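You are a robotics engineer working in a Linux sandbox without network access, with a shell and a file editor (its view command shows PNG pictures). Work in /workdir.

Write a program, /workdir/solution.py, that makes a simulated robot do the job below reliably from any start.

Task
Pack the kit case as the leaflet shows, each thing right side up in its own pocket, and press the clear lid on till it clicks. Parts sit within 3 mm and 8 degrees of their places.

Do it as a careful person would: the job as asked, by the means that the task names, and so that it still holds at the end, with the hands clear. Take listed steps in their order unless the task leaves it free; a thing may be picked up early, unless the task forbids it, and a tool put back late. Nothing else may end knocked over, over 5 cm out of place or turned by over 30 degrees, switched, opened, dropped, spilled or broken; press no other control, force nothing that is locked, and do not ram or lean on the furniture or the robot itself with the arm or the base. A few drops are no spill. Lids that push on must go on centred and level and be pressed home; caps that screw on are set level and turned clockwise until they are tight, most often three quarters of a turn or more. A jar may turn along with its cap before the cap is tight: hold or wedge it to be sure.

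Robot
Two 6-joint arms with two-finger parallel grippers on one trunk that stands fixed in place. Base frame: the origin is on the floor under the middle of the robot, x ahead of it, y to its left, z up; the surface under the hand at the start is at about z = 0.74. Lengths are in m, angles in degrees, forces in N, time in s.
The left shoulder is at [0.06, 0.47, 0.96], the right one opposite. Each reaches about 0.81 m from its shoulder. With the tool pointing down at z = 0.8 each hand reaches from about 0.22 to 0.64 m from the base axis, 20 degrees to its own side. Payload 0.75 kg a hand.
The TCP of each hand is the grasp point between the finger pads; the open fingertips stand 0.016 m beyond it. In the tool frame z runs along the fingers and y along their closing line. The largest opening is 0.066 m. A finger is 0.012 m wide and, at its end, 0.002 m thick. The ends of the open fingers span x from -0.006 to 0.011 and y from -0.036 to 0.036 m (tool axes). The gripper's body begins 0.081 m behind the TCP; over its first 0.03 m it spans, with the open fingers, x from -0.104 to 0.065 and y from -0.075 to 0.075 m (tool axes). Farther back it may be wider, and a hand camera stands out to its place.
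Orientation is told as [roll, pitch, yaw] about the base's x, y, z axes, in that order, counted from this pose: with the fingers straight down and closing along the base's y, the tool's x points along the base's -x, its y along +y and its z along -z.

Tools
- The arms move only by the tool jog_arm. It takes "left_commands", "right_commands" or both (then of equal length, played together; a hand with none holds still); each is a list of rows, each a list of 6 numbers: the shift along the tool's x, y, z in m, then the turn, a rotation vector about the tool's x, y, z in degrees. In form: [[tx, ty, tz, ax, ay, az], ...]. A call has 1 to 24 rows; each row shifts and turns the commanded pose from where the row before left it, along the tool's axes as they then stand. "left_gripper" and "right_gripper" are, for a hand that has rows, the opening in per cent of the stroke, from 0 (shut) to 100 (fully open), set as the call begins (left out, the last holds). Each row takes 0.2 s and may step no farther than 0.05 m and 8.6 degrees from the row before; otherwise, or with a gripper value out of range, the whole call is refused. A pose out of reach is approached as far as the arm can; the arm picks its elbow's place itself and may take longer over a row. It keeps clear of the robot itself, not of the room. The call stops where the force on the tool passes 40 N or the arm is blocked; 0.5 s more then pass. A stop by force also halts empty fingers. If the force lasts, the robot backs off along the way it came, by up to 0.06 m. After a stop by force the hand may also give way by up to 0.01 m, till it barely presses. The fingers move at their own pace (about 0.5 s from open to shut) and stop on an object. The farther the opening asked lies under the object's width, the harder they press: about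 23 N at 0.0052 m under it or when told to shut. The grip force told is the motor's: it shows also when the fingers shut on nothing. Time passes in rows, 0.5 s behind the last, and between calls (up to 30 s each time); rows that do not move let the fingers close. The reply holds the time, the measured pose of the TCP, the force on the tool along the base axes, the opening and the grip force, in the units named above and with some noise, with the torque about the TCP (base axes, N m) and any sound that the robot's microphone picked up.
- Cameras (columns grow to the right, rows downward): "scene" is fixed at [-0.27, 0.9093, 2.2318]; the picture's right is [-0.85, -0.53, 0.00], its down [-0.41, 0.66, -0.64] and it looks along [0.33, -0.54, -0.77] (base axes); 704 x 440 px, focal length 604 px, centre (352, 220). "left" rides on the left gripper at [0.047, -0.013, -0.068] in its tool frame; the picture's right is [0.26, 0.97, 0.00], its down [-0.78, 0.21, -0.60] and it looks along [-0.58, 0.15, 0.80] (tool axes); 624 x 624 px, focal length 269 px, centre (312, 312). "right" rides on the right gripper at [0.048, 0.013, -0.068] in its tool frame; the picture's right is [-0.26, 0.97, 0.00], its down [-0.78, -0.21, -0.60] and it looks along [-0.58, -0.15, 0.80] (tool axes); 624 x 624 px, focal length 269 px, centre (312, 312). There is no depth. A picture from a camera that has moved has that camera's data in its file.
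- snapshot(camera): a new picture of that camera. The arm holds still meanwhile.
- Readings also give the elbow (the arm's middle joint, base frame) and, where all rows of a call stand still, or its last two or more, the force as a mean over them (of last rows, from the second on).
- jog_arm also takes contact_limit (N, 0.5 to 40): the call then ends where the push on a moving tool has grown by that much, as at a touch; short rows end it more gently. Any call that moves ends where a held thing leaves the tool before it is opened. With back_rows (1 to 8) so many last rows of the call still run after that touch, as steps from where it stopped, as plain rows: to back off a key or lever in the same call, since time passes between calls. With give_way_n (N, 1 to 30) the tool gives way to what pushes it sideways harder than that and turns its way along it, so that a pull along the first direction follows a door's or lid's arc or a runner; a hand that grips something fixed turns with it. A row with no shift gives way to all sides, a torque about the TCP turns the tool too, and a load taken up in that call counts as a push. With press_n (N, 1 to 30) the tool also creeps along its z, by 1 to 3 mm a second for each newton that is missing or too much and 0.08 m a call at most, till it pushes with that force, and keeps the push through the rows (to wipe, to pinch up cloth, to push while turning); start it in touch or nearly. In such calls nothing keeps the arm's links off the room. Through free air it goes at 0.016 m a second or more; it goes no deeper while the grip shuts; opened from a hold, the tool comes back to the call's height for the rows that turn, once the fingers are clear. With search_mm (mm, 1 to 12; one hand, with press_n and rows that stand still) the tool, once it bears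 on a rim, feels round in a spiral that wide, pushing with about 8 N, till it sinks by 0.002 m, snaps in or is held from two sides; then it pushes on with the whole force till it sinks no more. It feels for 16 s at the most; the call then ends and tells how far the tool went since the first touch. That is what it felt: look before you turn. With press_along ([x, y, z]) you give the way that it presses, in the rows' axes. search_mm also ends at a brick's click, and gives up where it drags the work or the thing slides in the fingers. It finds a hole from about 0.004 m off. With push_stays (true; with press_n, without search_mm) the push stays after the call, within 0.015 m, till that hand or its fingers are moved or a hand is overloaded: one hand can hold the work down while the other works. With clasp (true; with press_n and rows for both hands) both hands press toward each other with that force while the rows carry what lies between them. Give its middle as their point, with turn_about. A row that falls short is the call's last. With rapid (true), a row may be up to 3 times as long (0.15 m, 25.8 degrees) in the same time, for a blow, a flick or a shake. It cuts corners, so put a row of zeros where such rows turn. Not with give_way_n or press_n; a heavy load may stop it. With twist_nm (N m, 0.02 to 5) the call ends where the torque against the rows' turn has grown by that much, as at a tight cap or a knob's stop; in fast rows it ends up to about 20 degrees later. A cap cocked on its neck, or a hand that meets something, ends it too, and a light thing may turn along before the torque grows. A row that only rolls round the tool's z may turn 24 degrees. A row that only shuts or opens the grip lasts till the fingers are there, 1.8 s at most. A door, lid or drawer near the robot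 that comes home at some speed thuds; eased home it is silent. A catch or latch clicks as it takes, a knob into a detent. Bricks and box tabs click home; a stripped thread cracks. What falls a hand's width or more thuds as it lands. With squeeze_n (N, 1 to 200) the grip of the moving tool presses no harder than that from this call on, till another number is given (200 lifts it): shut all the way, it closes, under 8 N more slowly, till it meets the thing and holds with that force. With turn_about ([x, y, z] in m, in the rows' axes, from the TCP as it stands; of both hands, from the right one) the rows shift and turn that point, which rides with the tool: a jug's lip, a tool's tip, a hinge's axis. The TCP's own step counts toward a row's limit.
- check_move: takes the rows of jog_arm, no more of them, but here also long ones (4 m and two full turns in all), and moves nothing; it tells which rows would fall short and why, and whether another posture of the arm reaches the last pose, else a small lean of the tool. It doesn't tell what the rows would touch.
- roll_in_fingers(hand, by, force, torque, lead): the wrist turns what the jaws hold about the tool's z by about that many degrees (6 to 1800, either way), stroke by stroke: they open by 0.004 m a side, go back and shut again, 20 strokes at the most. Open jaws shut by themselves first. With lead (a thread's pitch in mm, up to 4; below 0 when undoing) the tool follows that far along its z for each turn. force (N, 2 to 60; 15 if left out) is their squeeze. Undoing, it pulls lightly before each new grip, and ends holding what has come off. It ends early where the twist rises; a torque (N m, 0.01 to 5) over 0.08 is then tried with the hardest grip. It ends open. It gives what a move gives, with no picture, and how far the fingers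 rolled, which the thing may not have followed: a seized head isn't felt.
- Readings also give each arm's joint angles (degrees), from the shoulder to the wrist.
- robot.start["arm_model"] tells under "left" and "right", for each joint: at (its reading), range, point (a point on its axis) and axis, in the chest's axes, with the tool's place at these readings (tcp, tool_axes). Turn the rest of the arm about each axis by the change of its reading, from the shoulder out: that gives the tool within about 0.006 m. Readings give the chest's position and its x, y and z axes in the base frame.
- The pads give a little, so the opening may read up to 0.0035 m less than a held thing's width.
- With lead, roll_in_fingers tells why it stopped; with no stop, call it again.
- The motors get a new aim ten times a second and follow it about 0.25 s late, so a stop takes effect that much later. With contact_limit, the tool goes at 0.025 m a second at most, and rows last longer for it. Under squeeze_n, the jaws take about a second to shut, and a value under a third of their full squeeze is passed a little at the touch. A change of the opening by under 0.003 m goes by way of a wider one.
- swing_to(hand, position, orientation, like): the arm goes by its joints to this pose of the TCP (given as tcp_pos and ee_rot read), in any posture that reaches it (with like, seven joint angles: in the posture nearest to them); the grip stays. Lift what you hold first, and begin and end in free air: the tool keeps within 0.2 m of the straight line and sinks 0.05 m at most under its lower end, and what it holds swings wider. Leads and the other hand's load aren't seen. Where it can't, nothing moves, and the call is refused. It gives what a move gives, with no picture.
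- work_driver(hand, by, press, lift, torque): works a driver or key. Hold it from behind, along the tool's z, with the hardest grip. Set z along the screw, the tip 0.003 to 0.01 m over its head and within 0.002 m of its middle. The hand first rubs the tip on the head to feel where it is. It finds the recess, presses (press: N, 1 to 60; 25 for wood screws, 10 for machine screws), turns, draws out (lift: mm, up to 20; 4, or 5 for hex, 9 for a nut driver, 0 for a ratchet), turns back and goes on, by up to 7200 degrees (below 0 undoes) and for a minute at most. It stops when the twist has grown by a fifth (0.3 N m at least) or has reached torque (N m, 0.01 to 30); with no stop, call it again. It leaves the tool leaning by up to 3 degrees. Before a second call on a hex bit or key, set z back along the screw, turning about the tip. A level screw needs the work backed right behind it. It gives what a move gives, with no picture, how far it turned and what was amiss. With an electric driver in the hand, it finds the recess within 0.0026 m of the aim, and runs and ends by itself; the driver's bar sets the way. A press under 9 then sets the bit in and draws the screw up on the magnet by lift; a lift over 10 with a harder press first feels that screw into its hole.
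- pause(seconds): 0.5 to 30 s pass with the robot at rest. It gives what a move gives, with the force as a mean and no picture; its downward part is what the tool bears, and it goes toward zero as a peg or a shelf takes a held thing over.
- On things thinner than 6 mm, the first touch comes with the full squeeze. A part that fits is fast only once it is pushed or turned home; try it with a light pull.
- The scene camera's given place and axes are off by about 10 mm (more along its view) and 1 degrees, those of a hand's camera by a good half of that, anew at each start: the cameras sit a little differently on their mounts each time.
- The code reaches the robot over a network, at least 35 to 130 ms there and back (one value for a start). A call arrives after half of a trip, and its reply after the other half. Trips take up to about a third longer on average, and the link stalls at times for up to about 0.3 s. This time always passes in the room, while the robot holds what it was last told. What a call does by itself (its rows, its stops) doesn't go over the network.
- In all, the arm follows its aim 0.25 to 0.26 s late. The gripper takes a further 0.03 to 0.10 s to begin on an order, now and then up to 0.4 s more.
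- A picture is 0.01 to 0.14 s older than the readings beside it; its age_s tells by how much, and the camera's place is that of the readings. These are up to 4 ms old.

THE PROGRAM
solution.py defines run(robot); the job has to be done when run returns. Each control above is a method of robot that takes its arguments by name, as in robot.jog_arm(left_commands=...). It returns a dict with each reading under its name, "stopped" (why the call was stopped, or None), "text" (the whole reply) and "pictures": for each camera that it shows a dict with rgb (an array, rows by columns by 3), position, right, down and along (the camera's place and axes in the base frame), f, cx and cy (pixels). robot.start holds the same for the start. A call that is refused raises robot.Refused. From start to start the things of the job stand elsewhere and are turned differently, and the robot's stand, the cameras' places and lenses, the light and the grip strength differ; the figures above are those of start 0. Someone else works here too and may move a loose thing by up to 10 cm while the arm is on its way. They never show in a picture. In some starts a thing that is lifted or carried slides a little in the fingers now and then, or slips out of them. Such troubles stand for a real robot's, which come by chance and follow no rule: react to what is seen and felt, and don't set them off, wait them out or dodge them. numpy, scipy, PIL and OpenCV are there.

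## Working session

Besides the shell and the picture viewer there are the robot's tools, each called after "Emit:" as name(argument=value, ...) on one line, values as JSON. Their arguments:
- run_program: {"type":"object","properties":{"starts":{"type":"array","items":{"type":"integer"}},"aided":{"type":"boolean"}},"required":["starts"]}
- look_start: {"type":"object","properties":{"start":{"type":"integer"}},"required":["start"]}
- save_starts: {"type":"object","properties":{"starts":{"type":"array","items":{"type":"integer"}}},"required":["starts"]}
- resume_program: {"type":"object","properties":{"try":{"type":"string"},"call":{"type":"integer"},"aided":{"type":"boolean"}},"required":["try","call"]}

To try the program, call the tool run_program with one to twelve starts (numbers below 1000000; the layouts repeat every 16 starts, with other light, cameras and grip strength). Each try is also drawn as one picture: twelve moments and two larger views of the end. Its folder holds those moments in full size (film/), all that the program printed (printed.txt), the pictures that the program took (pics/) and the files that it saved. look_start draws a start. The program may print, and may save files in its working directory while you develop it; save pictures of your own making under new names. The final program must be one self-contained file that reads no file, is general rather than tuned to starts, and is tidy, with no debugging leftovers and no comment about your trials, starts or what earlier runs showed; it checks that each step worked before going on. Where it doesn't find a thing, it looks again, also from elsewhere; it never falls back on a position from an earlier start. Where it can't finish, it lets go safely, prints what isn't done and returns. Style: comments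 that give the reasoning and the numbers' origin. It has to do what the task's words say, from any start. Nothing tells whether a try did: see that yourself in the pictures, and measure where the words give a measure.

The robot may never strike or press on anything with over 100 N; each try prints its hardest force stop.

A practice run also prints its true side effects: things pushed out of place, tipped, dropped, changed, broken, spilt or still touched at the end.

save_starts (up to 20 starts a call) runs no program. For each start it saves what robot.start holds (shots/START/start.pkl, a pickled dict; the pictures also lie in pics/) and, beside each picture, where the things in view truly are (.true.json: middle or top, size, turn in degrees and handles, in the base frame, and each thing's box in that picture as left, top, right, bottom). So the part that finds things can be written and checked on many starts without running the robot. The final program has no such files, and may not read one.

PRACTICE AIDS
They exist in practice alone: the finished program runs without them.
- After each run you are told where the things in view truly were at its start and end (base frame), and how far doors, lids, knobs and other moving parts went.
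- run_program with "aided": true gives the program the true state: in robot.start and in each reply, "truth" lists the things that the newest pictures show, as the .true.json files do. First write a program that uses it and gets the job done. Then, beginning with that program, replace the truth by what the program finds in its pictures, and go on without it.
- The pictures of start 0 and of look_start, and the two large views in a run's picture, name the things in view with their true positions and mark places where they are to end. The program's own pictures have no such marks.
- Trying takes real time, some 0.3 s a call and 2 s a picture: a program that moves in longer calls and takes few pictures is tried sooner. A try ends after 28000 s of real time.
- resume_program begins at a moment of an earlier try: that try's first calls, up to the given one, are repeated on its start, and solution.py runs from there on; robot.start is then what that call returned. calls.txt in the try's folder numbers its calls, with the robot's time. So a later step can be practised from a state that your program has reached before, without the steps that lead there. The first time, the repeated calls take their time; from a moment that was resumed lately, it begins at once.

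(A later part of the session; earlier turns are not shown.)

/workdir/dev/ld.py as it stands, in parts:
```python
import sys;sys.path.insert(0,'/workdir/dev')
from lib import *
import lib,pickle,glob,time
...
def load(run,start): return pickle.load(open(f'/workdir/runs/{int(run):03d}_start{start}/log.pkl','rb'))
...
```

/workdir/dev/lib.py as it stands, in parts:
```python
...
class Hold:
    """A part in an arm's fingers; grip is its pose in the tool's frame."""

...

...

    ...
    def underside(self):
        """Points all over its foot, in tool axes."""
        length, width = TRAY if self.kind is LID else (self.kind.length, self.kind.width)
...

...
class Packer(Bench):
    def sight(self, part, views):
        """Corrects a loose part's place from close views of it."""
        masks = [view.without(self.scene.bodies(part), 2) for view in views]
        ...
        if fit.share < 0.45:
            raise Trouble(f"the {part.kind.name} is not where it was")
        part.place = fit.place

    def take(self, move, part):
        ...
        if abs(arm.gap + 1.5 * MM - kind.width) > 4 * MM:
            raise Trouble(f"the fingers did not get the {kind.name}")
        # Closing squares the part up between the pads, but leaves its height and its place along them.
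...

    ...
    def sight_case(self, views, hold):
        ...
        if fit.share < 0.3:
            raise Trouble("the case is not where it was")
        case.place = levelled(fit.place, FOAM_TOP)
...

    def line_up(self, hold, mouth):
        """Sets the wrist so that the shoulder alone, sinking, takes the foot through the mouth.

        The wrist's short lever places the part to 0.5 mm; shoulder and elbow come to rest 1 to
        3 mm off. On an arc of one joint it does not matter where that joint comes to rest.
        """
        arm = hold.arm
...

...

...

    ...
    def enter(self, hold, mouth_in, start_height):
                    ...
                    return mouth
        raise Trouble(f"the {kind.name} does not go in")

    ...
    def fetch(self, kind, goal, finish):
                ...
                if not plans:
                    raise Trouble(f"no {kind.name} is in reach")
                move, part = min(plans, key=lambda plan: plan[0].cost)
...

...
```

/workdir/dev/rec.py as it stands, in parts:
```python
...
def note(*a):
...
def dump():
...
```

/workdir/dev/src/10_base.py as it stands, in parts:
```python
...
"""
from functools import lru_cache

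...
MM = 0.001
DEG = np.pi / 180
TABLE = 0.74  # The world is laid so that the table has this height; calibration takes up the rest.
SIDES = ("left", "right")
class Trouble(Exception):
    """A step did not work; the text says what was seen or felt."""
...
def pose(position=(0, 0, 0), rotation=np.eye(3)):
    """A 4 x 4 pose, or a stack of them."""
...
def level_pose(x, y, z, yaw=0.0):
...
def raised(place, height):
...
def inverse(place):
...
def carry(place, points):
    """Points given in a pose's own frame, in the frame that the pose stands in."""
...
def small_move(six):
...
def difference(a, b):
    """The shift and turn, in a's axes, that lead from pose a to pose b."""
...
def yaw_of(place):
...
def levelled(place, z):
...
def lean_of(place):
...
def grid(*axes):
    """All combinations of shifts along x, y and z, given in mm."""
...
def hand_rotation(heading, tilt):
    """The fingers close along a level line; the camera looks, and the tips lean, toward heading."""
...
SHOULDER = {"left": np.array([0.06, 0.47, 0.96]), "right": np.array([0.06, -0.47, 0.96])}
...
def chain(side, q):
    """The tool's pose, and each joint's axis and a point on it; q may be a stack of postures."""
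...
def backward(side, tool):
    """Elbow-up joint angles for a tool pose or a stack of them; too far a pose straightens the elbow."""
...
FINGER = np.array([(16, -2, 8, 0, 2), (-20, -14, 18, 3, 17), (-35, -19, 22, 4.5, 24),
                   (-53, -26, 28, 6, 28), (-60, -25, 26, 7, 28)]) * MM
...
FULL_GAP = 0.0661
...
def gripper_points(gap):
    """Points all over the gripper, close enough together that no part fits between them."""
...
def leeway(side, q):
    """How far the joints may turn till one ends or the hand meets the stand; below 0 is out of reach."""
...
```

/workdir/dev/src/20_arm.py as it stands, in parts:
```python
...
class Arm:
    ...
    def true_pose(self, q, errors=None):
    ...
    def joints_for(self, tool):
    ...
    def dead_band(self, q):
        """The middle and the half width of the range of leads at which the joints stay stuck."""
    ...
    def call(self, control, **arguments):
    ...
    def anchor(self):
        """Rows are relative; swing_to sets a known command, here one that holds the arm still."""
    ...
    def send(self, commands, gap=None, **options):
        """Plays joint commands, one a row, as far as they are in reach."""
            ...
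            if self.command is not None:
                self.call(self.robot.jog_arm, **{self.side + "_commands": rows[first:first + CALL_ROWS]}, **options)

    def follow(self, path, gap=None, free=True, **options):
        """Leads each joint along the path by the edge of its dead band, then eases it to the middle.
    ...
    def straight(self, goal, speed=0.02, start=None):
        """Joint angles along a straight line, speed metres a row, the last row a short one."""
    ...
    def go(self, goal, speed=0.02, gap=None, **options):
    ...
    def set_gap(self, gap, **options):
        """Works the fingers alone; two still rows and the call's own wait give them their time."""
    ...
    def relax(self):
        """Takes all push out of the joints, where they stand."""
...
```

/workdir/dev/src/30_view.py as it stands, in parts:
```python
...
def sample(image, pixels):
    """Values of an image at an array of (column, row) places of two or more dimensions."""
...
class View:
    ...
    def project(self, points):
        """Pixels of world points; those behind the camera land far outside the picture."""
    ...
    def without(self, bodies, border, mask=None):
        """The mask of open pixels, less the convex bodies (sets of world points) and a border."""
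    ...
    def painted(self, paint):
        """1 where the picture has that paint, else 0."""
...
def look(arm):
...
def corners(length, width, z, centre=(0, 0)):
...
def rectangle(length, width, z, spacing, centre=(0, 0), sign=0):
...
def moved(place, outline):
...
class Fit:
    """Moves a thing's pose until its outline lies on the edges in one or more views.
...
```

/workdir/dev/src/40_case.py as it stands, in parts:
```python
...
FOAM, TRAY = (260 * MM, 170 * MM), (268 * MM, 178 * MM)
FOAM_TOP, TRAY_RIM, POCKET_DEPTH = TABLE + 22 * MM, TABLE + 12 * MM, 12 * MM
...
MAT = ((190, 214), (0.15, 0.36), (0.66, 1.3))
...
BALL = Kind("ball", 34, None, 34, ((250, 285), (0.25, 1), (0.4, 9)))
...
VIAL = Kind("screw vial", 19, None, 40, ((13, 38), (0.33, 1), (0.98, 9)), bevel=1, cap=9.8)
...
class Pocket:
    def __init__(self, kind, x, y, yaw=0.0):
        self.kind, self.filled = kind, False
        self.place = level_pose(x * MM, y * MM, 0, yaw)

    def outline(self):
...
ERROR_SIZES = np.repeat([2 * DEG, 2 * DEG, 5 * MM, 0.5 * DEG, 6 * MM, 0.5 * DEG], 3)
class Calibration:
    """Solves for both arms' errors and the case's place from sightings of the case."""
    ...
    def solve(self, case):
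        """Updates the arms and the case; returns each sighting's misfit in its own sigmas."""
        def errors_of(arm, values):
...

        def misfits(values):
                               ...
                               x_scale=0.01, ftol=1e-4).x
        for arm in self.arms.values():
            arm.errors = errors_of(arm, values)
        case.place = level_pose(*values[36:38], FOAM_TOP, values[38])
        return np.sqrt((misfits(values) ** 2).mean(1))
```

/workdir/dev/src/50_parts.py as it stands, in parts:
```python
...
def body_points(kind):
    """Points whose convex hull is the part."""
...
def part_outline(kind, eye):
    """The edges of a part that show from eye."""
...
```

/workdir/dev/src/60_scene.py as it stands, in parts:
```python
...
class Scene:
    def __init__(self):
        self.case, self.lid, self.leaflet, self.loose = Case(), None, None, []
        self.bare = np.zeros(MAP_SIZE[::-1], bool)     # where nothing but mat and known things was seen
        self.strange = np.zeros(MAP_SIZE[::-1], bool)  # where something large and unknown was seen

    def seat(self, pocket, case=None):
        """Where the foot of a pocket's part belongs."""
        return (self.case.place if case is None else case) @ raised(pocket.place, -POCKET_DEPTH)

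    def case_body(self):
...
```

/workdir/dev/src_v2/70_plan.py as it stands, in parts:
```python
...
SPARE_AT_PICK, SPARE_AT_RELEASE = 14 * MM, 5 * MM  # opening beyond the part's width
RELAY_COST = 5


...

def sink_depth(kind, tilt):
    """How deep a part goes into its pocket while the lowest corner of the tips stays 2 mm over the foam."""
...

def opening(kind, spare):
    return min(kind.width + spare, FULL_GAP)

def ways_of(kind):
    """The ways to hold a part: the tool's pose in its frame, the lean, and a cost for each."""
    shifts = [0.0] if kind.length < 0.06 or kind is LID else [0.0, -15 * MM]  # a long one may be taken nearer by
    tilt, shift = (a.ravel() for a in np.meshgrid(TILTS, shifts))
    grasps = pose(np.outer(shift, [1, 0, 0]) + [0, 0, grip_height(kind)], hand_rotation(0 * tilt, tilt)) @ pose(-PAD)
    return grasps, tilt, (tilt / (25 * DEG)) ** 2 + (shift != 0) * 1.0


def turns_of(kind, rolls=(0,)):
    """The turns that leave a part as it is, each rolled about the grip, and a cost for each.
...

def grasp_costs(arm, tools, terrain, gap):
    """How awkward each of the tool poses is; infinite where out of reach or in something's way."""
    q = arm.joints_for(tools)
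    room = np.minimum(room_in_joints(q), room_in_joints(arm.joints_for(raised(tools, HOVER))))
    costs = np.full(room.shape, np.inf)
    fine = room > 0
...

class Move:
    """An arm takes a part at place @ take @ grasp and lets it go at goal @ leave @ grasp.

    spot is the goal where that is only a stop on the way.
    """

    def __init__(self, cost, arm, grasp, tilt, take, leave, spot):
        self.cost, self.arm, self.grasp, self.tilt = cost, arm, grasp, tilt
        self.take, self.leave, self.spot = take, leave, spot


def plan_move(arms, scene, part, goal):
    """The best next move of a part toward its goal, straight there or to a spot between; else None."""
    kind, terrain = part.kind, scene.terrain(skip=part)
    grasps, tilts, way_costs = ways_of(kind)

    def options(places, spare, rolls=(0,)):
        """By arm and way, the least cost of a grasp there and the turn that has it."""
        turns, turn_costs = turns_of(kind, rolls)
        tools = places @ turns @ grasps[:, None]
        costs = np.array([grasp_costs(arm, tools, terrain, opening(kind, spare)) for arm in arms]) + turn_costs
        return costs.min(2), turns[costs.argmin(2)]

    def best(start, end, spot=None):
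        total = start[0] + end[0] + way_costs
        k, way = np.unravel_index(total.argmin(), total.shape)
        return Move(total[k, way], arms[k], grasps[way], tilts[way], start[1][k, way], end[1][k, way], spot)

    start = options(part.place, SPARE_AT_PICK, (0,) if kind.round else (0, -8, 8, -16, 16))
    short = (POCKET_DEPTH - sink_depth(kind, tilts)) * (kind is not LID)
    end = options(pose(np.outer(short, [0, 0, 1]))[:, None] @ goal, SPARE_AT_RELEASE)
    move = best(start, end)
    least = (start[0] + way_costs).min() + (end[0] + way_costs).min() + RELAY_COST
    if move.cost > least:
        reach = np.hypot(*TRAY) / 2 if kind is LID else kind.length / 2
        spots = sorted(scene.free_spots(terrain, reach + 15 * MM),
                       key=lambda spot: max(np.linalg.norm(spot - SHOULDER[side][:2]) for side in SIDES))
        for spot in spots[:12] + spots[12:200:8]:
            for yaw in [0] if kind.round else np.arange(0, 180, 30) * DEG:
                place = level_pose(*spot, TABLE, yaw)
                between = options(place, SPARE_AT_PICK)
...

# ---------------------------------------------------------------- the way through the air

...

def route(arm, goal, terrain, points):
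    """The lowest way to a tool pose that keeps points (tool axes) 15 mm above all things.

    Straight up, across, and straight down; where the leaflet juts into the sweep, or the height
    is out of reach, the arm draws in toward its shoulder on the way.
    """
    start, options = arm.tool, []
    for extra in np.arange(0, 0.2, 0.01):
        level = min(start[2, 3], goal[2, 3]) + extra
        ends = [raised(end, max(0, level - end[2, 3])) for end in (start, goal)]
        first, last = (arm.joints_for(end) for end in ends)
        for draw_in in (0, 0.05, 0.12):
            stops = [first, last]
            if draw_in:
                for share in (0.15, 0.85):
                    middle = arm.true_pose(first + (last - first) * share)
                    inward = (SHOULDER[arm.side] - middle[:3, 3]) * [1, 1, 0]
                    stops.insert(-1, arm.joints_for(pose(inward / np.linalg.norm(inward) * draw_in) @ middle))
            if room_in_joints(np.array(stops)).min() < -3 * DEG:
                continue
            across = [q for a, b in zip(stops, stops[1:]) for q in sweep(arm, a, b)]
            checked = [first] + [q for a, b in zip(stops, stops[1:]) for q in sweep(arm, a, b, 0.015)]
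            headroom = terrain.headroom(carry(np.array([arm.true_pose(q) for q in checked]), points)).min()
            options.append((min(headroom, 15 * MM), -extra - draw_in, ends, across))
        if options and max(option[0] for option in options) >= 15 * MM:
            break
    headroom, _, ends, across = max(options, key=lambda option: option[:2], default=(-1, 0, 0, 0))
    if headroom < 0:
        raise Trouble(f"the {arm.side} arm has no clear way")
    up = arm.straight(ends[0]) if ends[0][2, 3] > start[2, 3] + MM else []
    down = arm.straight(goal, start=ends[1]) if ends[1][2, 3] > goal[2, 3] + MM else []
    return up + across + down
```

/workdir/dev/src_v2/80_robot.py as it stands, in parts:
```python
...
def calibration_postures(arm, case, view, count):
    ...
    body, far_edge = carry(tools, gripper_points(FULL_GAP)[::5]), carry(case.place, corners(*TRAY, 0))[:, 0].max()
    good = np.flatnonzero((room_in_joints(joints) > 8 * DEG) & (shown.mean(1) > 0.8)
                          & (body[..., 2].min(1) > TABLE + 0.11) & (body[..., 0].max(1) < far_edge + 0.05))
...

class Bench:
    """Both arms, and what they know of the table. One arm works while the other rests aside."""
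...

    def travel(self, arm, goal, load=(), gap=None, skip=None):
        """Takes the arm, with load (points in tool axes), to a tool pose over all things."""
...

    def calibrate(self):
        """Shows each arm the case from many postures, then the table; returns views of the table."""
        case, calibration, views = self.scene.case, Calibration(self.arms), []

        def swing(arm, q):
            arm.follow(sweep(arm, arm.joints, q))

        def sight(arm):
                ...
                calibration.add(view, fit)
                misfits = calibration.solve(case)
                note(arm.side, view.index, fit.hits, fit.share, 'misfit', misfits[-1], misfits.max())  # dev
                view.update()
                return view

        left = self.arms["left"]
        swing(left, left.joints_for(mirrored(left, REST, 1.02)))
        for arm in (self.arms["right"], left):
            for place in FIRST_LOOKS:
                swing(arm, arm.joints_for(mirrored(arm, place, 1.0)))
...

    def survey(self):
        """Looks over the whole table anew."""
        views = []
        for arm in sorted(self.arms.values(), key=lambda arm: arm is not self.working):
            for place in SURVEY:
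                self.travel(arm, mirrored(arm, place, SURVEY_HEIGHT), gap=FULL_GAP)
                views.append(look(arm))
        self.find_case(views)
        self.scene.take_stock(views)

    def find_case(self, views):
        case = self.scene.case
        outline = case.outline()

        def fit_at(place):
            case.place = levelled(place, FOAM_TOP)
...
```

```bash
cd /workdir; python - <<'EOF'
def sub(f,a,b):
    s=open(f).read();assert s.count(a)==1,(f,a,s.count(a));open(f,'w').write(s.replace(a,b))
def cut(f,a,b,new):
    s=open(f).read();i=s.index(a);j=s.index(b,i) if b else len(s);open(f,'w').write(s[:i]+new+s[j:])
f='dev/src/70_plan.py'
sub(f,'RELAY_COST = 5\n','RELAY_COST = 3\n')
cut(f,'def ways_of','def turns_of','''def ways_of(kind):
    """The ways to hold a part, each the tool's pose in its frame, and a cost for each."""
    shifts = [0.0] if kind.length < 0.06 or kind is LID else [0.0, -15 * MM]  # a long one may be taken nearer by
    tilt, shift = (a.ravel() for a in np.meshgrid(TILTS, shifts))
    grasps = pose(np.outer(shift, [1, 0, 0]) + [0, 0, grip_height(kind)], hand_rotation(0 * tilt, tilt)) @ pose(-PAD)
    return grasps, (tilt / (45 * DEG)) ** 2 + (shift != 0) * 1.0


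''')
cut(f,'def sink_depth','def opening','''def sink_depth(grasps):
    """How deep a part can go into its pocket while the fingertips stay 1.5 mm over the foam."""
    tips = carry(grasps, np.array([(x, 0, FINGER[0, 0]) for x in FINGER[0, 1:3]]))[..., 2].min(-1)
    return np.minimum(tips - 1.5 * MM, POCKET_DEPTH - MM)


''')
sub(f,'''    room = np.minimum(room_in_joints(q), room_in_joints(arm.joints_for(raised(tools, HOVER))))
''','''    room = np.minimum(leeway(arm.side, q), leeway(arm.side, arm.joints_for(raised(tools, HOVER)))) + slack
''')
sub(f,'def grasp_costs(arm, tools, terrain, gap):','def grasp_costs(arm, tools, terrain, gap, slack):')
cut(f,'class Move','# ---------------------------------------------------------------- the way','''class Move:
    """An arm takes a part at place @ take @ grasp and lets it go at goal @ leave @ grasp.

    spot is the goal where that is only a stop on the way.
    """

    def __init__(self, cost, arm, grasp, take, leave, spot):
        self.cost, self.arm, self.grasp = cost, arm, grasp
        self.take, self.leave, self.spot = take, leave, spot


def plan_move(arms, scene, part, goal):
    """The best next move of a part toward its goal, straight there or to a spot between; else None.

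    The part stands somewhere or is a Hold already. Then its grasp is given, and one that has
    proved bad only leads to a spot where the part can be taken anew.
    """
    kind, terrain, held = part.kind, scene.terrain(skip=part), isinstance(part, Hold)
    grasps, way_costs = ways_of(kind)
    if held:
        grasps, way_costs = np.r_[grasps, [inverse(part.grip)]], np.r_[way_costs, 0]

    def options(places, spare, rolls=(0,)):
        """By arm and way, the least cost of a grasp there and the turn that has it."""
        turns, turn_costs = turns_of(kind, rolls)
        tools = places @ turns @ grasps[:, None]
        costs = turn_costs + np.array([grasp_costs(arm, tools, terrain, opening(kind, spare), held * DEG) for arm in arms])
        return costs.min(2), turns[costs.argmin(2)]

    def best(start, end, spot=None):
        total = start[0] + end[0] + way_costs
        k, way = np.unravel_index(total.argmin(), total.shape)
        return Move(total[k, way], arms[k], grasps[way], start[1][k, way], end[1][k, way], spot)

    short = (POCKET_DEPTH - sink_depth(grasps)) * (kind is not LID)
    costs, turns = options(raised(goal, short)[:, None], SPARE_AT_RELEASE)
    # Setting a part in is the delicate end: the more the hand leans, the worse it sees and pushes.
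    end = 1.3 * costs + (np.arccos(-grasps[:, 2, 2].clip(-1, 1)) / (22 * DEG)) ** 2, turns
    if held:
        start = np.full(costs.shape, np.inf), turns
        start[0][arms.index(part.arm), -1] = 0
    else:
        start = options(part.place, SPARE_AT_PICK, (0,) if kind.round else (0, -8, 8, -16, 16))
    move = best(start, end)
    if held and part.bad:
        move.cost = np.inf
    least = (start[0] + way_costs).min() + (end[0] + way_costs).min() + RELAY_COST
    if move.cost > least + 1:
        reach = np.hypot(*TRAY) / 2 if kind is LID else kind.length / 2
        spots = sorted(scene.free_spots(terrain, reach + 15 * MM),
                       key=lambda spot: max(np.linalg.norm(spot - SHOULDER[side][:2]) for side in SIDES))
        for spot in spots[:12] + spots[12:200:8]:
            for yaw in [0] if kind.round else np.arange(0, 180, 30) * DEG:
                place = level_pose(*spot, TABLE, yaw)
                between = options(place, SPARE_AT_PICK)
                first = best(start, between, place)
                first.cost += best(between, end).cost + RELAY_COST
                if first.cost < move.cost:
                    move = first
            if move.cost < least + 2:
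                break
    return move if np.isfinite(move.cost) else None


''')
cut(f,'def route',None,'''def route(arm, goal, terrain, points):
    """The lowest way to a tool pose that keeps points (tool axes) 15 mm above all things.

    Straight up, across, and straight down; where the leaflet juts into the sweep, or the height
    is out of reach, the arm draws in toward its shoulder on the way. If it can, it also stays
    above the tallest part, as one may have been moved into the way unseen.
    """
    def lifted(tool, level):
        tools = raised(tool, np.linspace(0, max(0, level - tool[2, 3]), 8))
        return tools[np.cumprod(leeway(arm.side, arm.joints_for(tools[1:])) > -2 * DEG).sum()]

    start, options = arm.tool, []
    for extra in np.arange(0, 0.3, 0.01):
        level = min(start[2, 3], goal[2, 3]) + extra
        ends = [lifted(end, level) for end in (start, goal)]
        first, last = (arm.joints_for(end) for end in ends)
        for draw_in in (0, 0.05, 0.12):
            stops = [first, last]
            for share in (0.15, 0.85) if draw_in else ():
                middle = arm.true_pose(first + (last - first) * share)
                inward = (SHOULDER[arm.side] - middle[:3, 3]) * [1, 1, 0]
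                middle = raised(pose(inward / np.linalg.norm(inward) * draw_in) @ middle, max(0, level - middle[2, 3]))
                stops.insert(-1, arm.joints_for(middle))
            checked = np.array([first] + [q for a, b in zip(stops, stops[1:]) for q in sweep(arm, a, b, 0.015)])
            room = leeway(arm.side, checked)
            if room.min() >= min(-3 * DEG, room[0]):
                swept = carry(arm.true_pose(checked), points)
                lack = max(15 * MM - terrain.headroom(swept).min(), 0)
                low = max(TABLE + VIAL.height + 10 * MM - swept[..., 2].min(), 0)
                options.append((round(lack + 0.1 * low, 4), extra + draw_in, lack, ends, stops))
        if any(option[0] == 0 for option in options):
            break
    _, _, lack, ends, stops = min(options, key=lambda option: option[:2], default=(0, 0, np.inf, 0, 0))
    if lack > 15 * MM:
        raise Trouble(f"the {arm.side} arm has no clear way")
    up = arm.straight(ends[0]) if ends[0][2, 3] > start[2, 3] + MM else []
    down = arm.straight(goal, start=ends[1]) if ends[1][2, 3] > goal[2, 3] + MM else []
    return up + [q for a, b in zip(stops, stops[1:]) for q in sweep(arm, a, b)] + down
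''')
f='dev/src/80_robot.py'
sub(f,'(room_in_joints(joints) > 8 * DEG)','(leeway(arm.side, joints) > 8 * DEG)')
cut(f,'    def travel','    def calibrate','''    def travel(self, arm, goal):
        """Takes the arm and what it holds to a tool pose, over all things. Empty fingers open wide."""
        if self.working is not arm:
            self.rest()
        self.working = arm
        arm.follow(route(arm, goal, self.scene.terrain(), moving_points(arm)), None if arm.hold else FULL_GAP)
        if np.linalg.norm(arm.tool[:3, 3] - goal[:3, 3]) > 25 * MM:
            raise Trouble(f"the {arm.side} arm did not get to its place")

    def rest(self):
        if self.working is not None:
            self.travel(self.working, mirrored(self.working, REST, 1.02))
            self.working = None

''')
sub(f,'class Bench:','''def moving_points(arm):
    """Points on the gripper and under its load, in tool axes."""
    if arm.hold is None:
        return gripper_points(FULL_GAP)
    return np.vstack([gripper_points(arm.hold.kind.width), arm.hold.underside])


class Bench:''')
cut(f,'    def survey','    def find_case','''    def survey(self):
        """Looks over the whole table anew, from all the places that are clear."""
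        views, terrain = [], self.scene.terrain()
        for arm in sorted(self.arms.values(), key=lambda arm: arm is not self.working):
            for place in SURVEY:
                tool = mirrored(arm, place, SURVEY_HEIGHT + 0.06 * bool(arm.hold and arm.hold.kind is LID))
                if leeway(arm.side, arm.joints_for(tool)) > -2 * DEG and terrain.headroom(carry(tool, moving_points(arm))) > 0:
                    self.travel(arm, tool)
                    view = look(arm)
                    view.open = view.without(arm.hold.hides(view) if arm.hold else [], 4)
                    views.append(view)
        self.find_case(views)
        self.scene.take_stock(views)

''')
sub(f,'''                misfits = calibration.solve(case)
                note(arm.side, view.index, fit.hits, fit.share, 'misfit', misfits[-1], misfits.max())  # dev
''','''                calibration.solve(case)
''')
sub(f,'''            misfits = calibration.solve(case)
            note('misfits', misfits)  # dev
''','''            calibration.solve(case)
''')
sub(f,'''        case, calibration, views = self.scene.case, Calibration(self.arms), []
''','''        case, calibration, views = self.scene.case, Calibration(self.arms), []
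        case.place = None
        for arm in self.arms.values():
            arm.errors = np.zeros(18)
''')
sub(f,'''        left = self.arms["left"]
        swing(left, left.joints_for(mirrored(left, REST, 1.02)))
        for arm in (self.arms["right"], left):
''','''        for arm in self.arms.values():
            swing(arm, arm.joints_for(mirrored(arm, REST, 1.02)))
        for arm in self.arms.values():
''')
f='dev/src/40_case.py'
sub(f,'''        """Updates the arms and the case; returns each sighting's misfit in its own sigmas."""''','''        """Updates the arms and the case. Sound sightings fit within 6 of their sigmas, and the errors within 3."""''')
sub(f,'''        for arm in self.arms.values():
            arm.errors''','''        note('calibration', len(self.sightings), np.sqrt((misfits(values) ** 2).mean(1)).max(), np.abs(values[:36] / np.tile(ERROR_SIZES, 2)).max()) if len(self.sightings) % 8 == 0 else 0  # dev
        if np.sqrt((misfits(values) ** 2).mean(1)).max() > 25 or np.abs(values[:36] / np.tile(ERROR_SIZES, 2)).max() > 6:
            raise Trouble("the views of the case do not agree")
        for arm in self.arms.values():
            arm.errors''')
sub(f,'''        return np.sqrt((misfits(values) ** 2).mean(1))
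''','')
sub(f,'''        self.kind, self.filled = kind, False
''','''        self.kind, self.filled = kind, False
        self.tried = False  # whether a part has been brought here
''')
EOF
cat > dev/src/90_job.py <<'EOF'


# ---------------------------------------------------------------- a part in the fingers

class Hold:
    """A part in an arm's fingers; grip is its pose in the tool's frame."""

    def __init__(self, arm, kind, grip):
        self.arm, self.kind, self.grip = arm, kind, grip
        self.seated_grip = grip  # as it was when the part last came to rest in the fingers
        self.bad = False         # whether this grasp has failed to set the part in

    @property
    def place(self):
        return self.arm.tool @ self.grip

    @property
    def firm(self):
        """Whether the fingers stand as far apart as the part is wide; the pads give 1.5 mm."""
        return abs(self.arm.gap + 1.5 * MM - self.kind.width) < 4 * MM

    @property
    def underside(self):
        """Points all over its foot, in tool axes."""
        sizes = TRAY if self.kind is LID else (self.kind.length, self.kind.width)
        return carry(self.grip, grid(*(np.linspace(-0.5, 0.5, int(size / 0.02) + 2) * size / MM for size in sizes), 0))

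    def hides(self, view):
        place = view.tool @ self.grip
        if self.kind is not LID:
            return [carry(place, body_points(self.kind))]
        foot = corners(TRAY[0] - LID_WALL, TRAY[1] - LID_WALL, (BAND_LOW + BAND_HIGH) / 2)
        block = grid(*[(-2, 2)] * 3)
        return lid_bodies(place)[1:] + [carry(place, np.r_[a + block, b + block]) for a, b in zip(foot, np.roll(foot, 1, 0))]

    def tool_at(self, place):
        return place @ inverse(self.grip)

    def measure(self, view, sunk=0.0):
        """Sees how the part lies in the fingers. It settles by 0.3 mm; if more, it has slid along the pads."""
        if not self.firm:
            raise Trouble(f"the {self.kind.name} has slipped out")
        kind, shown, expected = self.kind, ([view], [view.open]), view.tool @ self.seated_grip
        yaw = 0.3 * DEG * (not kind.round)
        fit = fit_part(kind, *shown, expected, [0.3 * MM, 0.3 * MM, 0.3 * MM, 0.2 * DEG, 0.4 * DEG, yaw], (2, 2), sunk)
        slid = best_fit(kind, *shown, expected, [3 * MM, 0.5 * MM, 3 * MM, 0.3 * DEG, 4 * DEG, yaw],
                        grid((-3, 0, 3), 0, (-6, -3, 0, 3)), sunk)
        a, b = difference(expected, fit.place), difference(expected, slid.place)  # dev
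        note('   hand', view.index, fit.seen, fit.closeness, np.r_[a[:3] / MM, a[4] / DEG], '|', slid.closeness, np.r_[b[:3] / MM, b[4] / DEG], 'gap', self.arm.gap / MM)  # dev
        if slid.closeness > fit.closeness + 0.2:
            note('   SLID')  # dev
            fit, self.seated_grip = slid, inverse(view.tool) @ slid.place
        self.grip = inverse(view.tool) @ fit.place

    def line_up(self, mouth):
        """Sets the wrist so that the shoulder alone, sinking, takes the foot through the mouth.

        The wrist's short lever places the part to 0.5 mm; shoulder and elbow come to rest 1 to
        3 mm off. On an arc of one joint it does not matter where that joint comes to rest.
        """
        arm = self.arm
        joints = [1, 3, 4] if self.kind.round else [1, 3, 4, 5]
        levers = np.array([0, 0, 0, 0.17, 0.2, (TRAY[0] if self.kind is LID else self.kind.length) / 2])
        for _ in range(3):
            q = arm.joints

            def miss(values):
                q[joints] = values
                return difference(mouth, arm.true_pose(q) @ self.grip)[[0, 1, 2, 5]][:len(joints)] / MM

            q[joints] = least_squares(miss, q[joints], method="lm").x
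            change = np.clip(q - arm.joints, -4 * DEG, 4 * DEG)
            note('   line', (change * levers / MM)[3:], (self.place[2, 3] - mouth[2, 3]) / MM)  # dev
            off = np.abs(change) * levers
            if np.linalg.norm(off) < 0.7 * MM:
                break
            arm.follow([arm.joints + change * (off > 0.2 * MM)])

    def sink(self, drop):
        """Lowers the foot by the shoulder alone."""
        arm = self.arm
        change = np.eye(6)[1] * drop / np.linalg.norm((self.place[:3, 3] - SHOULDER[arm.side])[:2])
        arm.follow([arm.joints + change * share for share in (0.4, 0.7, 1)], free=False)

    def bear(self, aim, lead, radius=0.0):
        """The shoulder leans on the foot while the wrist takes it over the aim, or once round it.

        lead is how far the foot would sink if free; blocked, each millimetre pushes with 0.8 N.
        """
        arm, q = self.arm, self.arm.joints
        if arm.command is None:
            arm.anchor()
        middle, width = arm.dead_band(q)
        _, axes, points = chain(arm.side, q)
        slopes = np.cross(axes, self.place[:3, 3] - points)
        angles = np.arange(11) * 45 * DEG
        around = np.c_[np.cos(angles), np.sin(angles), 0 * angles] * np.c_[[0.7] + [1] * 8 + [0.5, 0]]
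        off = np.r_[(aim - self.place)[:2, 3], 0 if self.kind.round else difference(self.place, aim)[5]]
        wrist = np.linalg.solve(np.c_[slopes[3:, :2], axes[3:, 2]].T, (off + (radius * around if radius else np.zeros((3, 3)))).T).T
        commands = np.tile(backward(arm.side, arm.command), (len(wrist), 1))
        commands[:, 1] = q[1] + middle[1] + width[1] - lead / slopes[1, 2]
        ways = np.sign(np.diff(wrist, axis=0, prepend=0) if radius else wrist) * [1, 1, 0]
        ways[-1] = 0
        commands[:, 3:] = q[3:] + middle[3:] + wrist + ways * width[3:]
        arm.send(commands)


# ---------------------------------------------------------------- the job

class Packer(Bench):
    @property
    def hold(self):
        return self.arms["left"].hold or self.arms["right"].hold

    def sight(self, part, views):
        """Corrects a loose part's place from close views of it."""
        masks = [view.without(self.scene.bodies(part), 2) for view in views]
        lean = 3 * DEG * (lean_of(part.place) > DEG)
        doubt = ON_TABLE * [1, 1, 1, 0, 0, not part.kind.round] + [0, 0, 0, lean, lean, 0]
        fit = best_fit(part.kind, views, masks, part.place, doubt, grid(*[(-4, 0, 4)] * 2, 0))
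        d = difference(part.place, fit.place)  # dev
        note('   sight', views[-1].index, fit.hits, fit.share, likeness(part.kind, views[:1], [views[0].open], fit.place), d[:3] / MM, d[5] / DEG)  # dev
        if fit.share < 0.45:
            raise Trouble(f"the {part.kind.name} is not where it was")
        part.place = fit.place

    def take(self, move, part):
        arm, kind = move.arm, part.kind
        self.travel(arm, raised(part.place @ move.take @ move.grasp, kind.height - grip_height(kind) + 22 * MM))
        views = [look(arm)]
        self.sight(part, views)
        arm.reach(part.place @ move.take @ move.grasp, 2 * MM, opening(kind, SPARE_AT_PICK))
        views.append(look(arm))
        self.sight(part, views)
        arm.set_gap(0)
        # Closing squares the part up between the pads, but leaves its height and its place along them.
        view = look(arm)
        squared = view.tool @ inverse(move.grasp)
        off = difference(squared, part.place @ level_pose(0, 0, 0, yaw_of(move.take)))
        guess = squared @ small_move(off * [1, 0, 1, 0, 1, 0])
        doubt = [MM, MM, 0.3 * MM, 0.5 * DEG, 0.3 * DEG, DEG * (not kind.round)]
        fit = best_fit(kind, [view], [view.open], guess, doubt, grid((-2, 0, 2), 0, 0))
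        d = difference(guess, fit.place)  # dev
        note('   off', off[:3] / MM, 'held', view.index, fit.seen, fit.closeness, d[:3] / MM, d[3:] / DEG, 'gap', arm.gap / MM)  # dev
        hold = Hold(arm, kind, inverse(view.tool) @ fit.place)
        if not hold.firm:
            raise Trouble(f"the fingers did not get the {kind.name}")
        arm.hold = hold
        self.scene.forget(part)

    def bring(self, hold, place):
        self.travel(hold.arm, hold.tool_at(place))
        view = look(hold.arm)
        hold.measure(view)
        return view

    def let_go(self, hold, spare):
        hold.arm.set_gap(opening(hold.kind, spare))
        hold.arm.hold = None
        hold.arm.go(raised(hold.arm.tool, HOVER))

    def set_down(self, hold, place):
        arm = hold.arm
        view = self.bring(hold, raised(place, 0.025))
        sizes = TRAY if hold.kind is LID else (hold.kind.length, hold.kind.width)
        around = view.project(carry(place, rectangle(sizes[0] + 10 * MM, sizes[1] + 10 * MM, 0, 3 * MM)[:, :3]))[None]
        shown = sample(view.without(hold.hides(view), 3), around) > 0
        note('   spot', view.index, shown.sum(), sample(view.painted(MAT), around)[shown].mean())  # dev
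        arm.go(hold.tool_at(raised(place, -MM)), 0.008, free=False)
        for _ in range(2):
            if hold.place[2, 3] > TABLE + 1.5 * MM:
                arm.go(raised(arm.tool, TABLE - 2 * MM - hold.place[2, 3]), free=False)
        note('   down', (hold.place[2, 3] - TABLE) / MM)  # dev
        if hold.place[2, 3] > TABLE + 6 * MM:
            raise Trouble(f"something is under the {hold.kind.name}")
        arm.relax()
        self.scene.note(Part(hold.kind, levelled(hold.place, TABLE)))
        self.let_go(hold, SPARE_AT_PICK)

    def sight_case(self, views, hold):
        """The case's pose as close views show it."""
        case, outline, hidden = self.scene.case, self.scene.case.outline(), self.scene.bodies()
        if hold.kind is LID:  # no pocket is open now, but the packed parts show through the lid
            hidden = []
            outline = np.vstack([outline] + [moved(raised(pocket.place, -POCKET_DEPTH), part_outline(pocket.kind, np.array([0, 0, 1.0])))
                                             for pocket in case.pockets if pocket.kind is not BALL])
        masks = [view.without(hidden + hold.hides(view), 3) for view in views]
        doubt = [3 * MM, 3 * MM, MM, 0.3 * DEG, 0.3 * DEG, DEG]
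        fit = Fit(views, masks, lambda eye: outline, case.place, doubt, COARSE)
        if fit.share < 0.45:  # it may have been nudged
            fit = max([fit] + [Fit(views, masks, lambda eye: outline, case.place @ pose(shift), doubt, COARSE)
                               for shift in grid(*[(-6, 0, 6)] * 2, 0)], key=lambda fit: fit.hits)
        d = difference(case.place, fit.place)  # dev
        note('   case', views[-1].index, fit.hits, fit.share, d[:3] / MM, d[3:] / DEG)  # dev
        if fit.share < 0.35:
            raise Trouble("the case is not where it was")
        case.place = levelled(fit.place, FOAM_TOP)
        return fit.place

    def enter(self, hold, in_case):
        """Brings the foot well into a mouth, given in the case's frame; returns the mouth as last seen.

        The bevels guide a foot in from 2 mm off under a push of 5 to 10 N. On the lip a foot reads
        up to 3 mm deep, as the foam and the arm give.
        """
        arm, kind = hold.arm, hold.kind
        views = [self.bring(hold, raised(self.scene.case.place @ in_case, 0.04))]
        mouth = self.sight_case(views, hold) @ in_case

        def depth():
            return -difference(mouth, hold.place)[2]

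        for attempt, shift in enumerate([(0, 0), (0, 0), (2, 0), (-2, 0), (0, 2), (0, -2)]):
            for _ in range(3):
                off = difference(raised(mouth, 5 * MM), hold.place)
                if abs(off[2]) > 2.5 * MM or np.linalg.norm(off[:2]) > 3 * MM:
                    arm.go(hold.tool_at(raised(mouth, 5 * MM)))
            views = views[:attempt == 0] + [look(arm)]
            hold.measure(views[-1])
            if lean_of(inverse(mouth) @ hold.place) > 3 * DEG:  # it has turned in the fingers
                arm.go(hold.tool_at(raised(mouth, 5 * MM)))
            mouth = self.sight_case(views, hold) @ in_case
            aim = mouth @ pose(grid(*shift, 0)[0])
            inside = np.clip(sink_depth(inverse(hold.grip)) - MM, 4.5 * MM, 6 * MM)
            hold.line_up(aim)
            hold.sink(4 * MM - depth())
            note('   sink', difference(mouth, hold.place)[:3] / MM, arm.reply[arm.side + '_force'], 'inside', inside / MM)  # dev
            stage = -1  # dev
            for lead, radius in ((6, 0), (7, 0), (6, 1.5), (13, 0)):
                if depth() < inside:
                    hold.bear(aim, lead * MM, radius * MM)
                    stage += 1  # dev
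                    note('   bear', stage, difference(mouth, hold.place)[:3] / MM, arm.reply[arm.side + '_force'])  # dev
            if depth() >= inside:
                arm.relax()
                hold.measure(look(arm), depth() + MM)
                note('   ATTEMPT', kind.name, attempt, stage, depth() / MM)  # dev
                if depth() >= inside - 1.5 * MM:
                    return mouth
        hold.bad = True
        raise Trouble(f"the {kind.name} does not go in")

    def insert(self, hold, leave, pocket):
        arm, kind = hold.arm, hold.kind
        pocket.tried = True
        mouth = self.enter(hold, pocket.place @ leave)
        deepest = sink_depth(inverse(hold.grip))
        if difference(mouth, hold.place)[2] > 2 * MM - deepest:
            arm.go(hold.tool_at(raised(mouth, -deepest)), 0.004, free=False)
        note('   deep', difference(mouth, hold.place)[:3] / MM, deepest / MM)  # dev
        pocket.filled = True
        self.let_go(hold, SPARE_AT_RELEASE)
        view, seat = look(arm), raised(mouth, -POCKET_DEPTH)
        shown = [view], [view.without(self.scene.bodies(pocket), 2)]
        fit = fit_part(kind, *shown, seat, [1.5 * MM, 1.5 * MM, 0.5 * MM, 0.5 * DEG, 0.5 * DEG, 2 * DEG * (not kind.round)],
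                       (4, 3, 2, 2), POCKET_DEPTH)
        d = difference(seat, fit.place)  # dev
        note('   check', view.index, fit.seen, fit.share, fit.closeness, d[:3] / MM, d[3:] / DEG)  # dev
        if fit.share < 0.5 or np.linalg.norm(difference(seat, fit.place)[:3]) > 2.5 * MM:
            raise Trouble(f"the {kind.name} does not seem to sit in its pocket")

    def put_lid_on(self, hold, leave):
        """Sets the lid round the foam and presses till it clicks, which takes 8 to 15 N."""
        arm = hold.arm
        arm.sounds = ""
        mouth = self.enter(hold, leave)
        for force in (8, 13, 18, 25):
            if "snap" not in arm.sounds:
                arm.command = None
                arm.call(arm.robot.jog_arm, **{arm.side + "_commands": [[0] * 6] * 10}, press_n=force,
                         press_along=(-arm.tool[2, :3]).tolist())
                note('   press', force, difference(mouth, hold.place) / np.repeat([MM, DEG], 3), arm.reply[arm.side + '_force'], arm.sounds)  # dev
        if "snap" not in arm.sounds:
            hold.bad = True
            raise Trouble("the lid does not click")
        arm.relax()
        self.scene.closed = True
        self.scene.note(Part(LID, raised(self.scene.case.place, TRAY_RIM - FOAM_TOP)))
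        self.let_go(hold, SPARE_AT_PICK)
        look(arm)  # dev

    def back_off(self):
        """Lifts the working hand clear. It keeps a part that it holds well, and lets go of all else."""
        arm = self.working
        if arm is not None:
            arm.relax()
            if not (arm.hold and arm.hold.firm):
                arm.hold = None
                arm.set_gap(min(arm.gap + 10 * MM, FULL_GAP))
            arm.go(raised(arm.tool, 0.04))

    def advance(self):
        """Does the next step of the leaflet, or takes its part a stage nearer."""
        scene, arms = self.scene, list(self.arms.values())
        pocket = next((pocket for pocket in scene.case.pockets if not pocket.filled), None)
        kind = pocket.kind if pocket else LID
        goal = scene.seat(pocket) if pocket else raised(scene.case.place, TRAY_RIM - FOAM_TOP)
        if self.hold is None:
            plans = [(plan_move(arms, scene, part, goal), part) for part in scene.loose + [scene.lid] if part and part.kind is kind]
            move, part = min(plans, key=lambda plan: plan[0].cost if plan[0] else np.inf, default=(None, None))
            if move is None:
                raise Trouble(f"no {kind.name} is in reach" if plans else f"no {kind.name} is in sight")
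            note(kind.name, move.arm.side, 'tilt', round(np.arcsin(move.grasp[0, 2]) / DEG), 'cost', move.cost, 'relay' * (move.spot is not None), part.place[:2, 3] / MM, 't', max(a.reply['time'] for a in arms))  # dev
            self.take(move, part)
        hold = self.hold
        hold.bad |= hold.kind is not kind  # an earlier step has come undone meanwhile
        move = plan_move(arms, scene, hold, goal)
        if move is None:
            raise Trouble(f"there is no place in reach for the {hold.kind.name}")
        note('   move', move.cost, move.spot is not None and move.spot[:2, 3] / MM, 'J', move.arm.joints_for(hold.tool_at((goal if move.spot is None else move.spot) @ move.leave)) / DEG)  # dev
        if move.spot is not None:
            self.set_down(hold, move.spot @ move.leave)
        elif pocket:
            self.insert(hold, move.leave, pocket)
            if all(pocket.filled for pocket in scene.case.pockets):
                self.survey()  # all must be right before the lid locks it in
        else:
            self.put_lid_on(hold, move.leave)

    def pack(self):
        """Works through the leaflet; after any trouble it takes stock and goes on from what it finds."""
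        for last in (False, False, True):
            try:
                self.scene.take_stock(self.calibrate())
                break
            except Trouble as trouble:
                note('TROUBLE', trouble)  # dev
                if last:
                    raise
        note('found', len(self.scene.loose), self.scene.lid is not None, self.scene.leaflet is not None)  # dev
        tries, unsure = Counter(), False
        while not self.scene.closed:
            step = sum(pocket.filled for pocket in self.scene.case.pockets)
            tries[step] += 1
            try:
                if unsure:
                    self.back_off()
                    self.survey()
                    unsure = False
                self.advance()
            except Trouble as trouble:
                note('TROUBLE', trouble)  # dev
                dump()  # dev
                unsure = True
                if tries[step] >= 5:
                    raise
            if tries[step] > 12:
                raise Trouble("the work does not get on")
EOF
python - <<'EOF'
def sub(f,a,b):
    s=open(f).read();assert s.count(a)==1,(f,a,s.count(a));open(f,'w').write(s.replace(a,b))
def cut(f,a,b,new):
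    s=open(f).read();i=s.index(a);j=s.index(b,i) if b else len(s);open(f,'w').write(s[:i]+new+s[j:])
sub('dev/src/10_base.py','from functools import','from collections import Counter\nfrom functools import')
f='dev/src/60_scene.py'
sub(f,'''        self.bare = np.zeros(MAP_SIZE[::-1], bool)     #''','''        self.closed = False                            # whether the lid has clicked home
        self.bare = np.zeros(MAP_SIZE[::-1], bool)     #''')
sub(f,'''    def seat(self, pocket, case=None):
        """Where the foot of a pocket's part belongs."""
        return (self.case.place if case is None else case) @ raised(pocket.place, -POCKET_DEPTH)
''','''    def note(self, part):
        if part.kind is LID:
            self.lid = part
        else:
            self.loose.append(part)

    def forget(self, part):
        if part.kind is LID:
            self.lid = None
        else:
            self.loose.remove(part)

    def seat(self, pocket):
        """Where the foot of a pocket's part belongs."""
        return self.case.place @ raised(pocket.place, -POCKET_DEPTH)
''')
EOF
sed -i 's/^from lib import \*/from lib import *\nimport lib;lib.note=lambda *a:None\ndef wrapped(a,p=2*np.pi): return (a+p\/2)%p-p\/2/' dev/ld.py
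sh dev/mk.sh; cat > dev/t32.py <<'EOF'
from ld import *
# pocket inspection on survey views
def steep(views,place): return [v for v in views if np.linalg.norm(v.camera[:2,3]-place[:2,3])<1.3*(v.camera[2,3]-place[2,3])]
for run,s in [tuple(map(int,a.split(':'))) for a in sys.argv[1:]]:
    L=load(run,s);ids=[i for i,d in enumerate(L['views']) if d['tag']=='survey'];G=[]
    for i in ids:
        if not G or i-G[-1][-1]>1:G.append([])
        G[-1].append(i)
    for g in G[:1]+G[1:][-1:]:
        g=g[:14];V=[view(L,i) for i in g];st=V[0].d['state'];sc=Scene();sc.case.place=st['case']
        for p,f in zip(sc.case.pockets,st['filled']):p.filled=f
        b=Bench.__new__(Bench);b.scene=sc;b.find_case(V);out=''
        for p in sc.case.pockets:
            seat=sc.seat(p);W=steep(V,seat);M=[v.without(sc.packed_bodies(p),1) for v in W];k=p.kind
            f=fit_part(k,W,M,seat,[MM,MM,MM,DEG,DEG,DEG*(not k.round)],(3,2,2),POCKET_DEPTH)
            h=best_fit(k,W,M,seat,[2*MM,2*MM,4*MM,.1,.1,2*DEG*(not k.round)],grid(0,0,(0,6,12)),POCKET_DEPTH);d=difference(seat,h.place)
            print(s,g[0],'%-10s'%k.name[:10],int(p.filled),len(W),f.seen,'%.2f %.2f like %.2f z %.1f| %.2f like %.2f'%(f.share,f.closeness,likeness(k,W,M,f.place) or -9,difference(seat,f.place)[2]/MM,h.closeness,likeness(k,W,M,h.place) or -9),np.round(d[:3]/MM,1),round(lean_of(h.place)/DEG))
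EOF
cd dev; python t32.py 17:44 17:45 17:38
```

```text
44 119 red switch 1 8 279 0.82 0.73 like 0.88 z -0.1| 0.73 like 0.89 [ 0.   1.3 -0. ] 3
44 119 brown swit 1 8 205 0.75 0.62 like 0.84 z -0.4| 0.58 like 0.82 [-0.3 -0.3 -0.8] 1
44 119 blue switc 1 8 215 0.86 0.77 like 0.99 z 0.2| 0.81 like 0.99 [-0.6  0.9  0.6] 3
44 119 cable tin  1 8 171 0.71 0.62 like 0.95 z 1.3| 0.61 like 0.94 [-0.3  0.   1.4] 2
44 119 ball seat  1 8 327 0.88 0.73 like 0.72 z -0.4| 0.73 like 0.72 [ 0.4  1.4 -0.5] 1
44 119 ball       1 10 163 0.75 0.62 like 0.94 z -0.3| 0.64 like 0.94 [-0.   0.1 -0.3] 0
44 119 controller 1 8 238 0.94 0.83 like 0.97 z -0.4| 0.84 like 0.97 [ 0.5 -0.3 -0.4] 2
44 119 controller 1 8 202 0.97 0.78 like 0.99 z 0.3| 0.78 like 0.98 [ 0.5 -0.6  0.2] 1
44 119 lube pot   1 8 137 0.73 0.62 like 1.00 z -0.2| 0.63 like 1.00 [-0.4  0.3 -0.1] 2
44 119 screw vial 1 8 155 0.77 0.66 like 1.00 z -0.3| 0.66 like 1.00 [ 0.4  0.2 -0.3] 2
44 119 knob       0 7 315 0.19 0.14 like -9.00 z 1.5| 0.39 like -9.00 [-2.6  2.4 -6.8] 12
44 119 knob       0 7 370 0.21 0.16 like -9.00 z -1.4| 0.37 like -9.00 [-3.6  0.6 -7.1] 12
44 119 tenting le 0 8 196 0.19 0.14 like 0.10 z -0.6| 0.20 like 0.32 [-0.6 -2.  13.9] 8
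44 119 tenting le 0 9 152 0.29 0.22 like 0.10 z -0.6| 0.31 like 0.13 [-0.7 -1.3 -3.1] 8
44 119 tenting le 0 8 155 0.25 0.18 like 0.02 z 1.2| 0.23 like 0.09 [-1.3  0.8 -0.1] 6
44 119 tenting le 0 8 155 0.21 0.18 like -0.13 z 1.1| 0.17 like -0.16 [-0.1  0.   5.5] 2
44 171 red switch 1 9 280 0.81 0.68 like 0.89 z 0.0| 0.68 like 0.89 [-0.2  1.1  0.2] 3
44 171 brown swit 1 8 221 0.76 0.60 like 0.84 z -0.7| 0.58 like 0.74 [ 0.2 -4.9  0.1] 10
44 171 blue switc 1 8 214 0.86 0.80 like 1.00 z 0.5| 0.81 like 1.00 [-0.7  1.1  0.6] 2
44 171 cable tin  1 8 174 0.67 0.50 like 0.96 z 0.7| 0.59 like 0.94 [-0.6  0.2  2.2] 2
44 171 ball seat  1 8 324 0.88 0.73 like 0.72 z -0.1| 0.73 like 0.72 [ 0.5  1.3 -0.1] 2
44 171 ball       1 10 163 0.69 0.55 like 0.94 z -0.2| 0.56 like 0.94 [ 0.  -0.2 -0.2] 0
44 171 controller 1 8 239 0.95 0.82 like 0.95 z 0.2| 0.84 like 0.94 [ 0.8 -0.4  0.2] 3
44 171 controller 1 8 192 0.96 0.82 like 1.00 z 0.3| 0.83 like 1.00 [ 1.3 -0.8  0.2] 2
44 171 lube pot   1 8 131 0.81 0.65 like 1.00 z 0.8| 0.67 like 1.00 [-1.2  0.6  1. ] 4
44 171 screw vial 1 8 143 0.90 0.76 like 1.00 z 1.2| 0.76 like 1.00 [-0.1  0.   1.2] 1
44 171 knob       1 7 321 0.84 0.68 like 0.99 z -0.3| 0.69 like 0.99 [-0.2  0.6 -0.3] 1
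44 171 knob       1 7 352 0.89 0.69 like 1.00 z -0.2| 0.70 like 1.00 [-1.   1.3 -0.3] 2
44 171 tenting le 1 8 150 0.90 0.79 like 0.73 z 0.8| 0.80 like 0.73 [ 0.8 -0.7  0.8] 1
44 171 tenting le 1 9 124 0.90 0.79 like 0.67 z 0.6| 0.82 like 0.66 [-0.7 -1.7  0.6] 4
44 171 tenting le 1 8 145 0.89 0.78 like 0.70 z 0.2| 0.84 like 0.74 [-0.2 -1.3  0.3] 5
44 171 tenting le 0 8 152 0.19 0.15 like 0.02 z -0.5| 0.15 like -0.20 [ 0.8 -1.5  9.7] 4
45 53 red switch 1 8 257 0.84 0.75 like 0.95 z 0.4| 0.75 like 0.95 [-0.4  0.5  0.4] 1
45 53 brown swit 0 8 240 0.39 0.34 like 0.56 z -0.7| 0.67 like 0.42 [-1.   0.8 -6.3] 6
45 53 blue switc 0 7 249 0.37 0.30 like -9.00 z 0.2| 0.64 like -9.00 [  0.2   1.8 -10.4] 4
45 53 cable tin  0 8 144 0.61 0.54 like -9.00 z -3.1| 0.83 like -9.00 [-2.  -1.6 -7. ] 7
45 53 ball seat  0 8 291 0.37 0.33 like 0.94 z -2.6| 0.54 like 1.00 [ 0.3  0.3 -8.6] 3
45 53 ball       0 10 136 0.62 0.53 like -9.00 z -3.7| 0.58 like -9.00 [ 0.1 -0.2 -5.7] 0
45 53 controller 0 7 209 0.30 0.28 like -9.00 z 0.1| 0.42 like -9.00 [ 1.  -1.9 -8.9] 8
45 53 controller 0 8 247 0.18 0.17 like -9.00 z -0.3| 0.48 like -9.00 [-0.  -1.3 -8.7] 6
45 53 lube pot   0 8 142 0.15 0.11 like -9.00 z -0.5| 0.50 like -9.00 [-0.2  0.4 -7.4] 1
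45 53 screw vial 0 9 177 0.23 0.15 like -9.00 z -1.2| 0.18 like -9.00 [-0.5  0.6 -2.3] 4
45 53 knob       0 7 331 0.31 0.22 like -9.00 z -1.2| 0.39 like -9.00 [ 2.7  2.2 -8.9] 10
45 53 knob       0 8 273 0.29 0.24 like -9.00 z -1.9| 0.39 like -9.00 [ 2.4  2.1 -8.9] 10
45 53 tenting le 0 8 195 0.39 0.34 like 0.13 z -1.2| 0.42 like 0.15 [ 0.3  0.1 -3. ] 2
45 53 tenting le 0 8 197 0.44 0.36 like 0.15 z -2.1| 0.42 like 0.16 [-1.3  0.  -2.3] 5
45 53 tenting le 0 9 182 0.14 0.12 like 0.02 z 0.8| 0.41 like 0.16 [-2.2 -0.2 -1.4] 10
45 53 tenting le 0 10 186 0.21 0.15 like 0.02 z 1.4| 0.16 like 0.03 [ 0.1 -1.4  1.7] 5
38 46 red switch 0 8 206 0.90 0.81 like 0.96 z 0.5| 0.82 like 0.96 [-0.2  1.3  0.6] 2
38 46 brown swit 0 8 185 0.31 0.28 like -9.00 z 0.8| 0.78 like -9.00 [ -0.8   2.8 -11.2] 6
38 46 blue switc 0 6 217 0.47 0.44 like -9.00 z -1.8| 0.64 like -9.00 [ -1.1   2.1 -10.5] 5
38 46 cable tin  0 8 168 0.61 0.45 like -9.00 z -3.7| 0.68 like -9.00 [-1.2 -1.3 -7.6] 7
38 46 ball seat  0 8 348 0.23 0.17 like 0.67 z -0.2| 0.46 like 1.00 [  0.2   1.9 -10.4] 4
38 46 ball       0 8 150 0.65 0.48 like -9.00 z -3.3| 0.52 like -9.00 [ 0.2  0.1 -5.4] 0
38 46 controller 0 8 282 0.27 0.22 like -9.00 z 0.1| 0.31 like -9.00 [-5.4  3.2  4. ] 3
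38 46 controller 0 6 235 0.09 0.08 like -9.00 z -0.0| 0.46 like -9.00 [  1.3  -1.3 -10.1] 4
38 46 lube pot   0 7 172 0.22 0.15 like -9.00 z 1.1| 0.62 like -9.00 [ -4.8  -3.6 -10.5] 16
38 46 screw vial 0 7 191 0.15 0.12 like -9.00 z 0.2| 0.15 like -9.00 [-0.8 -0.  -2.7] 5
38 46 knob       0 8 316 0.22 0.18 like -9.00 z -0.5| 0.34 like -9.00 [-0.2  4.1 -6.9] 14
38 46 knob       0 8 336 0.31 0.24 like -9.00 z -0.6| 0.32 like -9.00 [ 2.3  3.7 -7. ] 15
38 46 tenting le 0 8 189 0.26 0.21 like 0.19 z -2.0| 0.39 like 0.21 [-0.5  0.8 -3. ] 5
38 46 tenting le 0 8 195 0.23 0.17 like -0.06 z 0.9| 0.17 like -0.08 [0.2 0.5 2.9] 4
38 46 tenting le 0 8 190 0.22 0.17 like -0.11 z 1.9| 0.18 like -0.13 [-0.1  0.9  4.7] 6
38 46 tenting le 0 8 199 0.21 0.15 like 0.07 z 0.4| 0.31 like 0.24 [ 1.6  0.6 -2.6] 8
```

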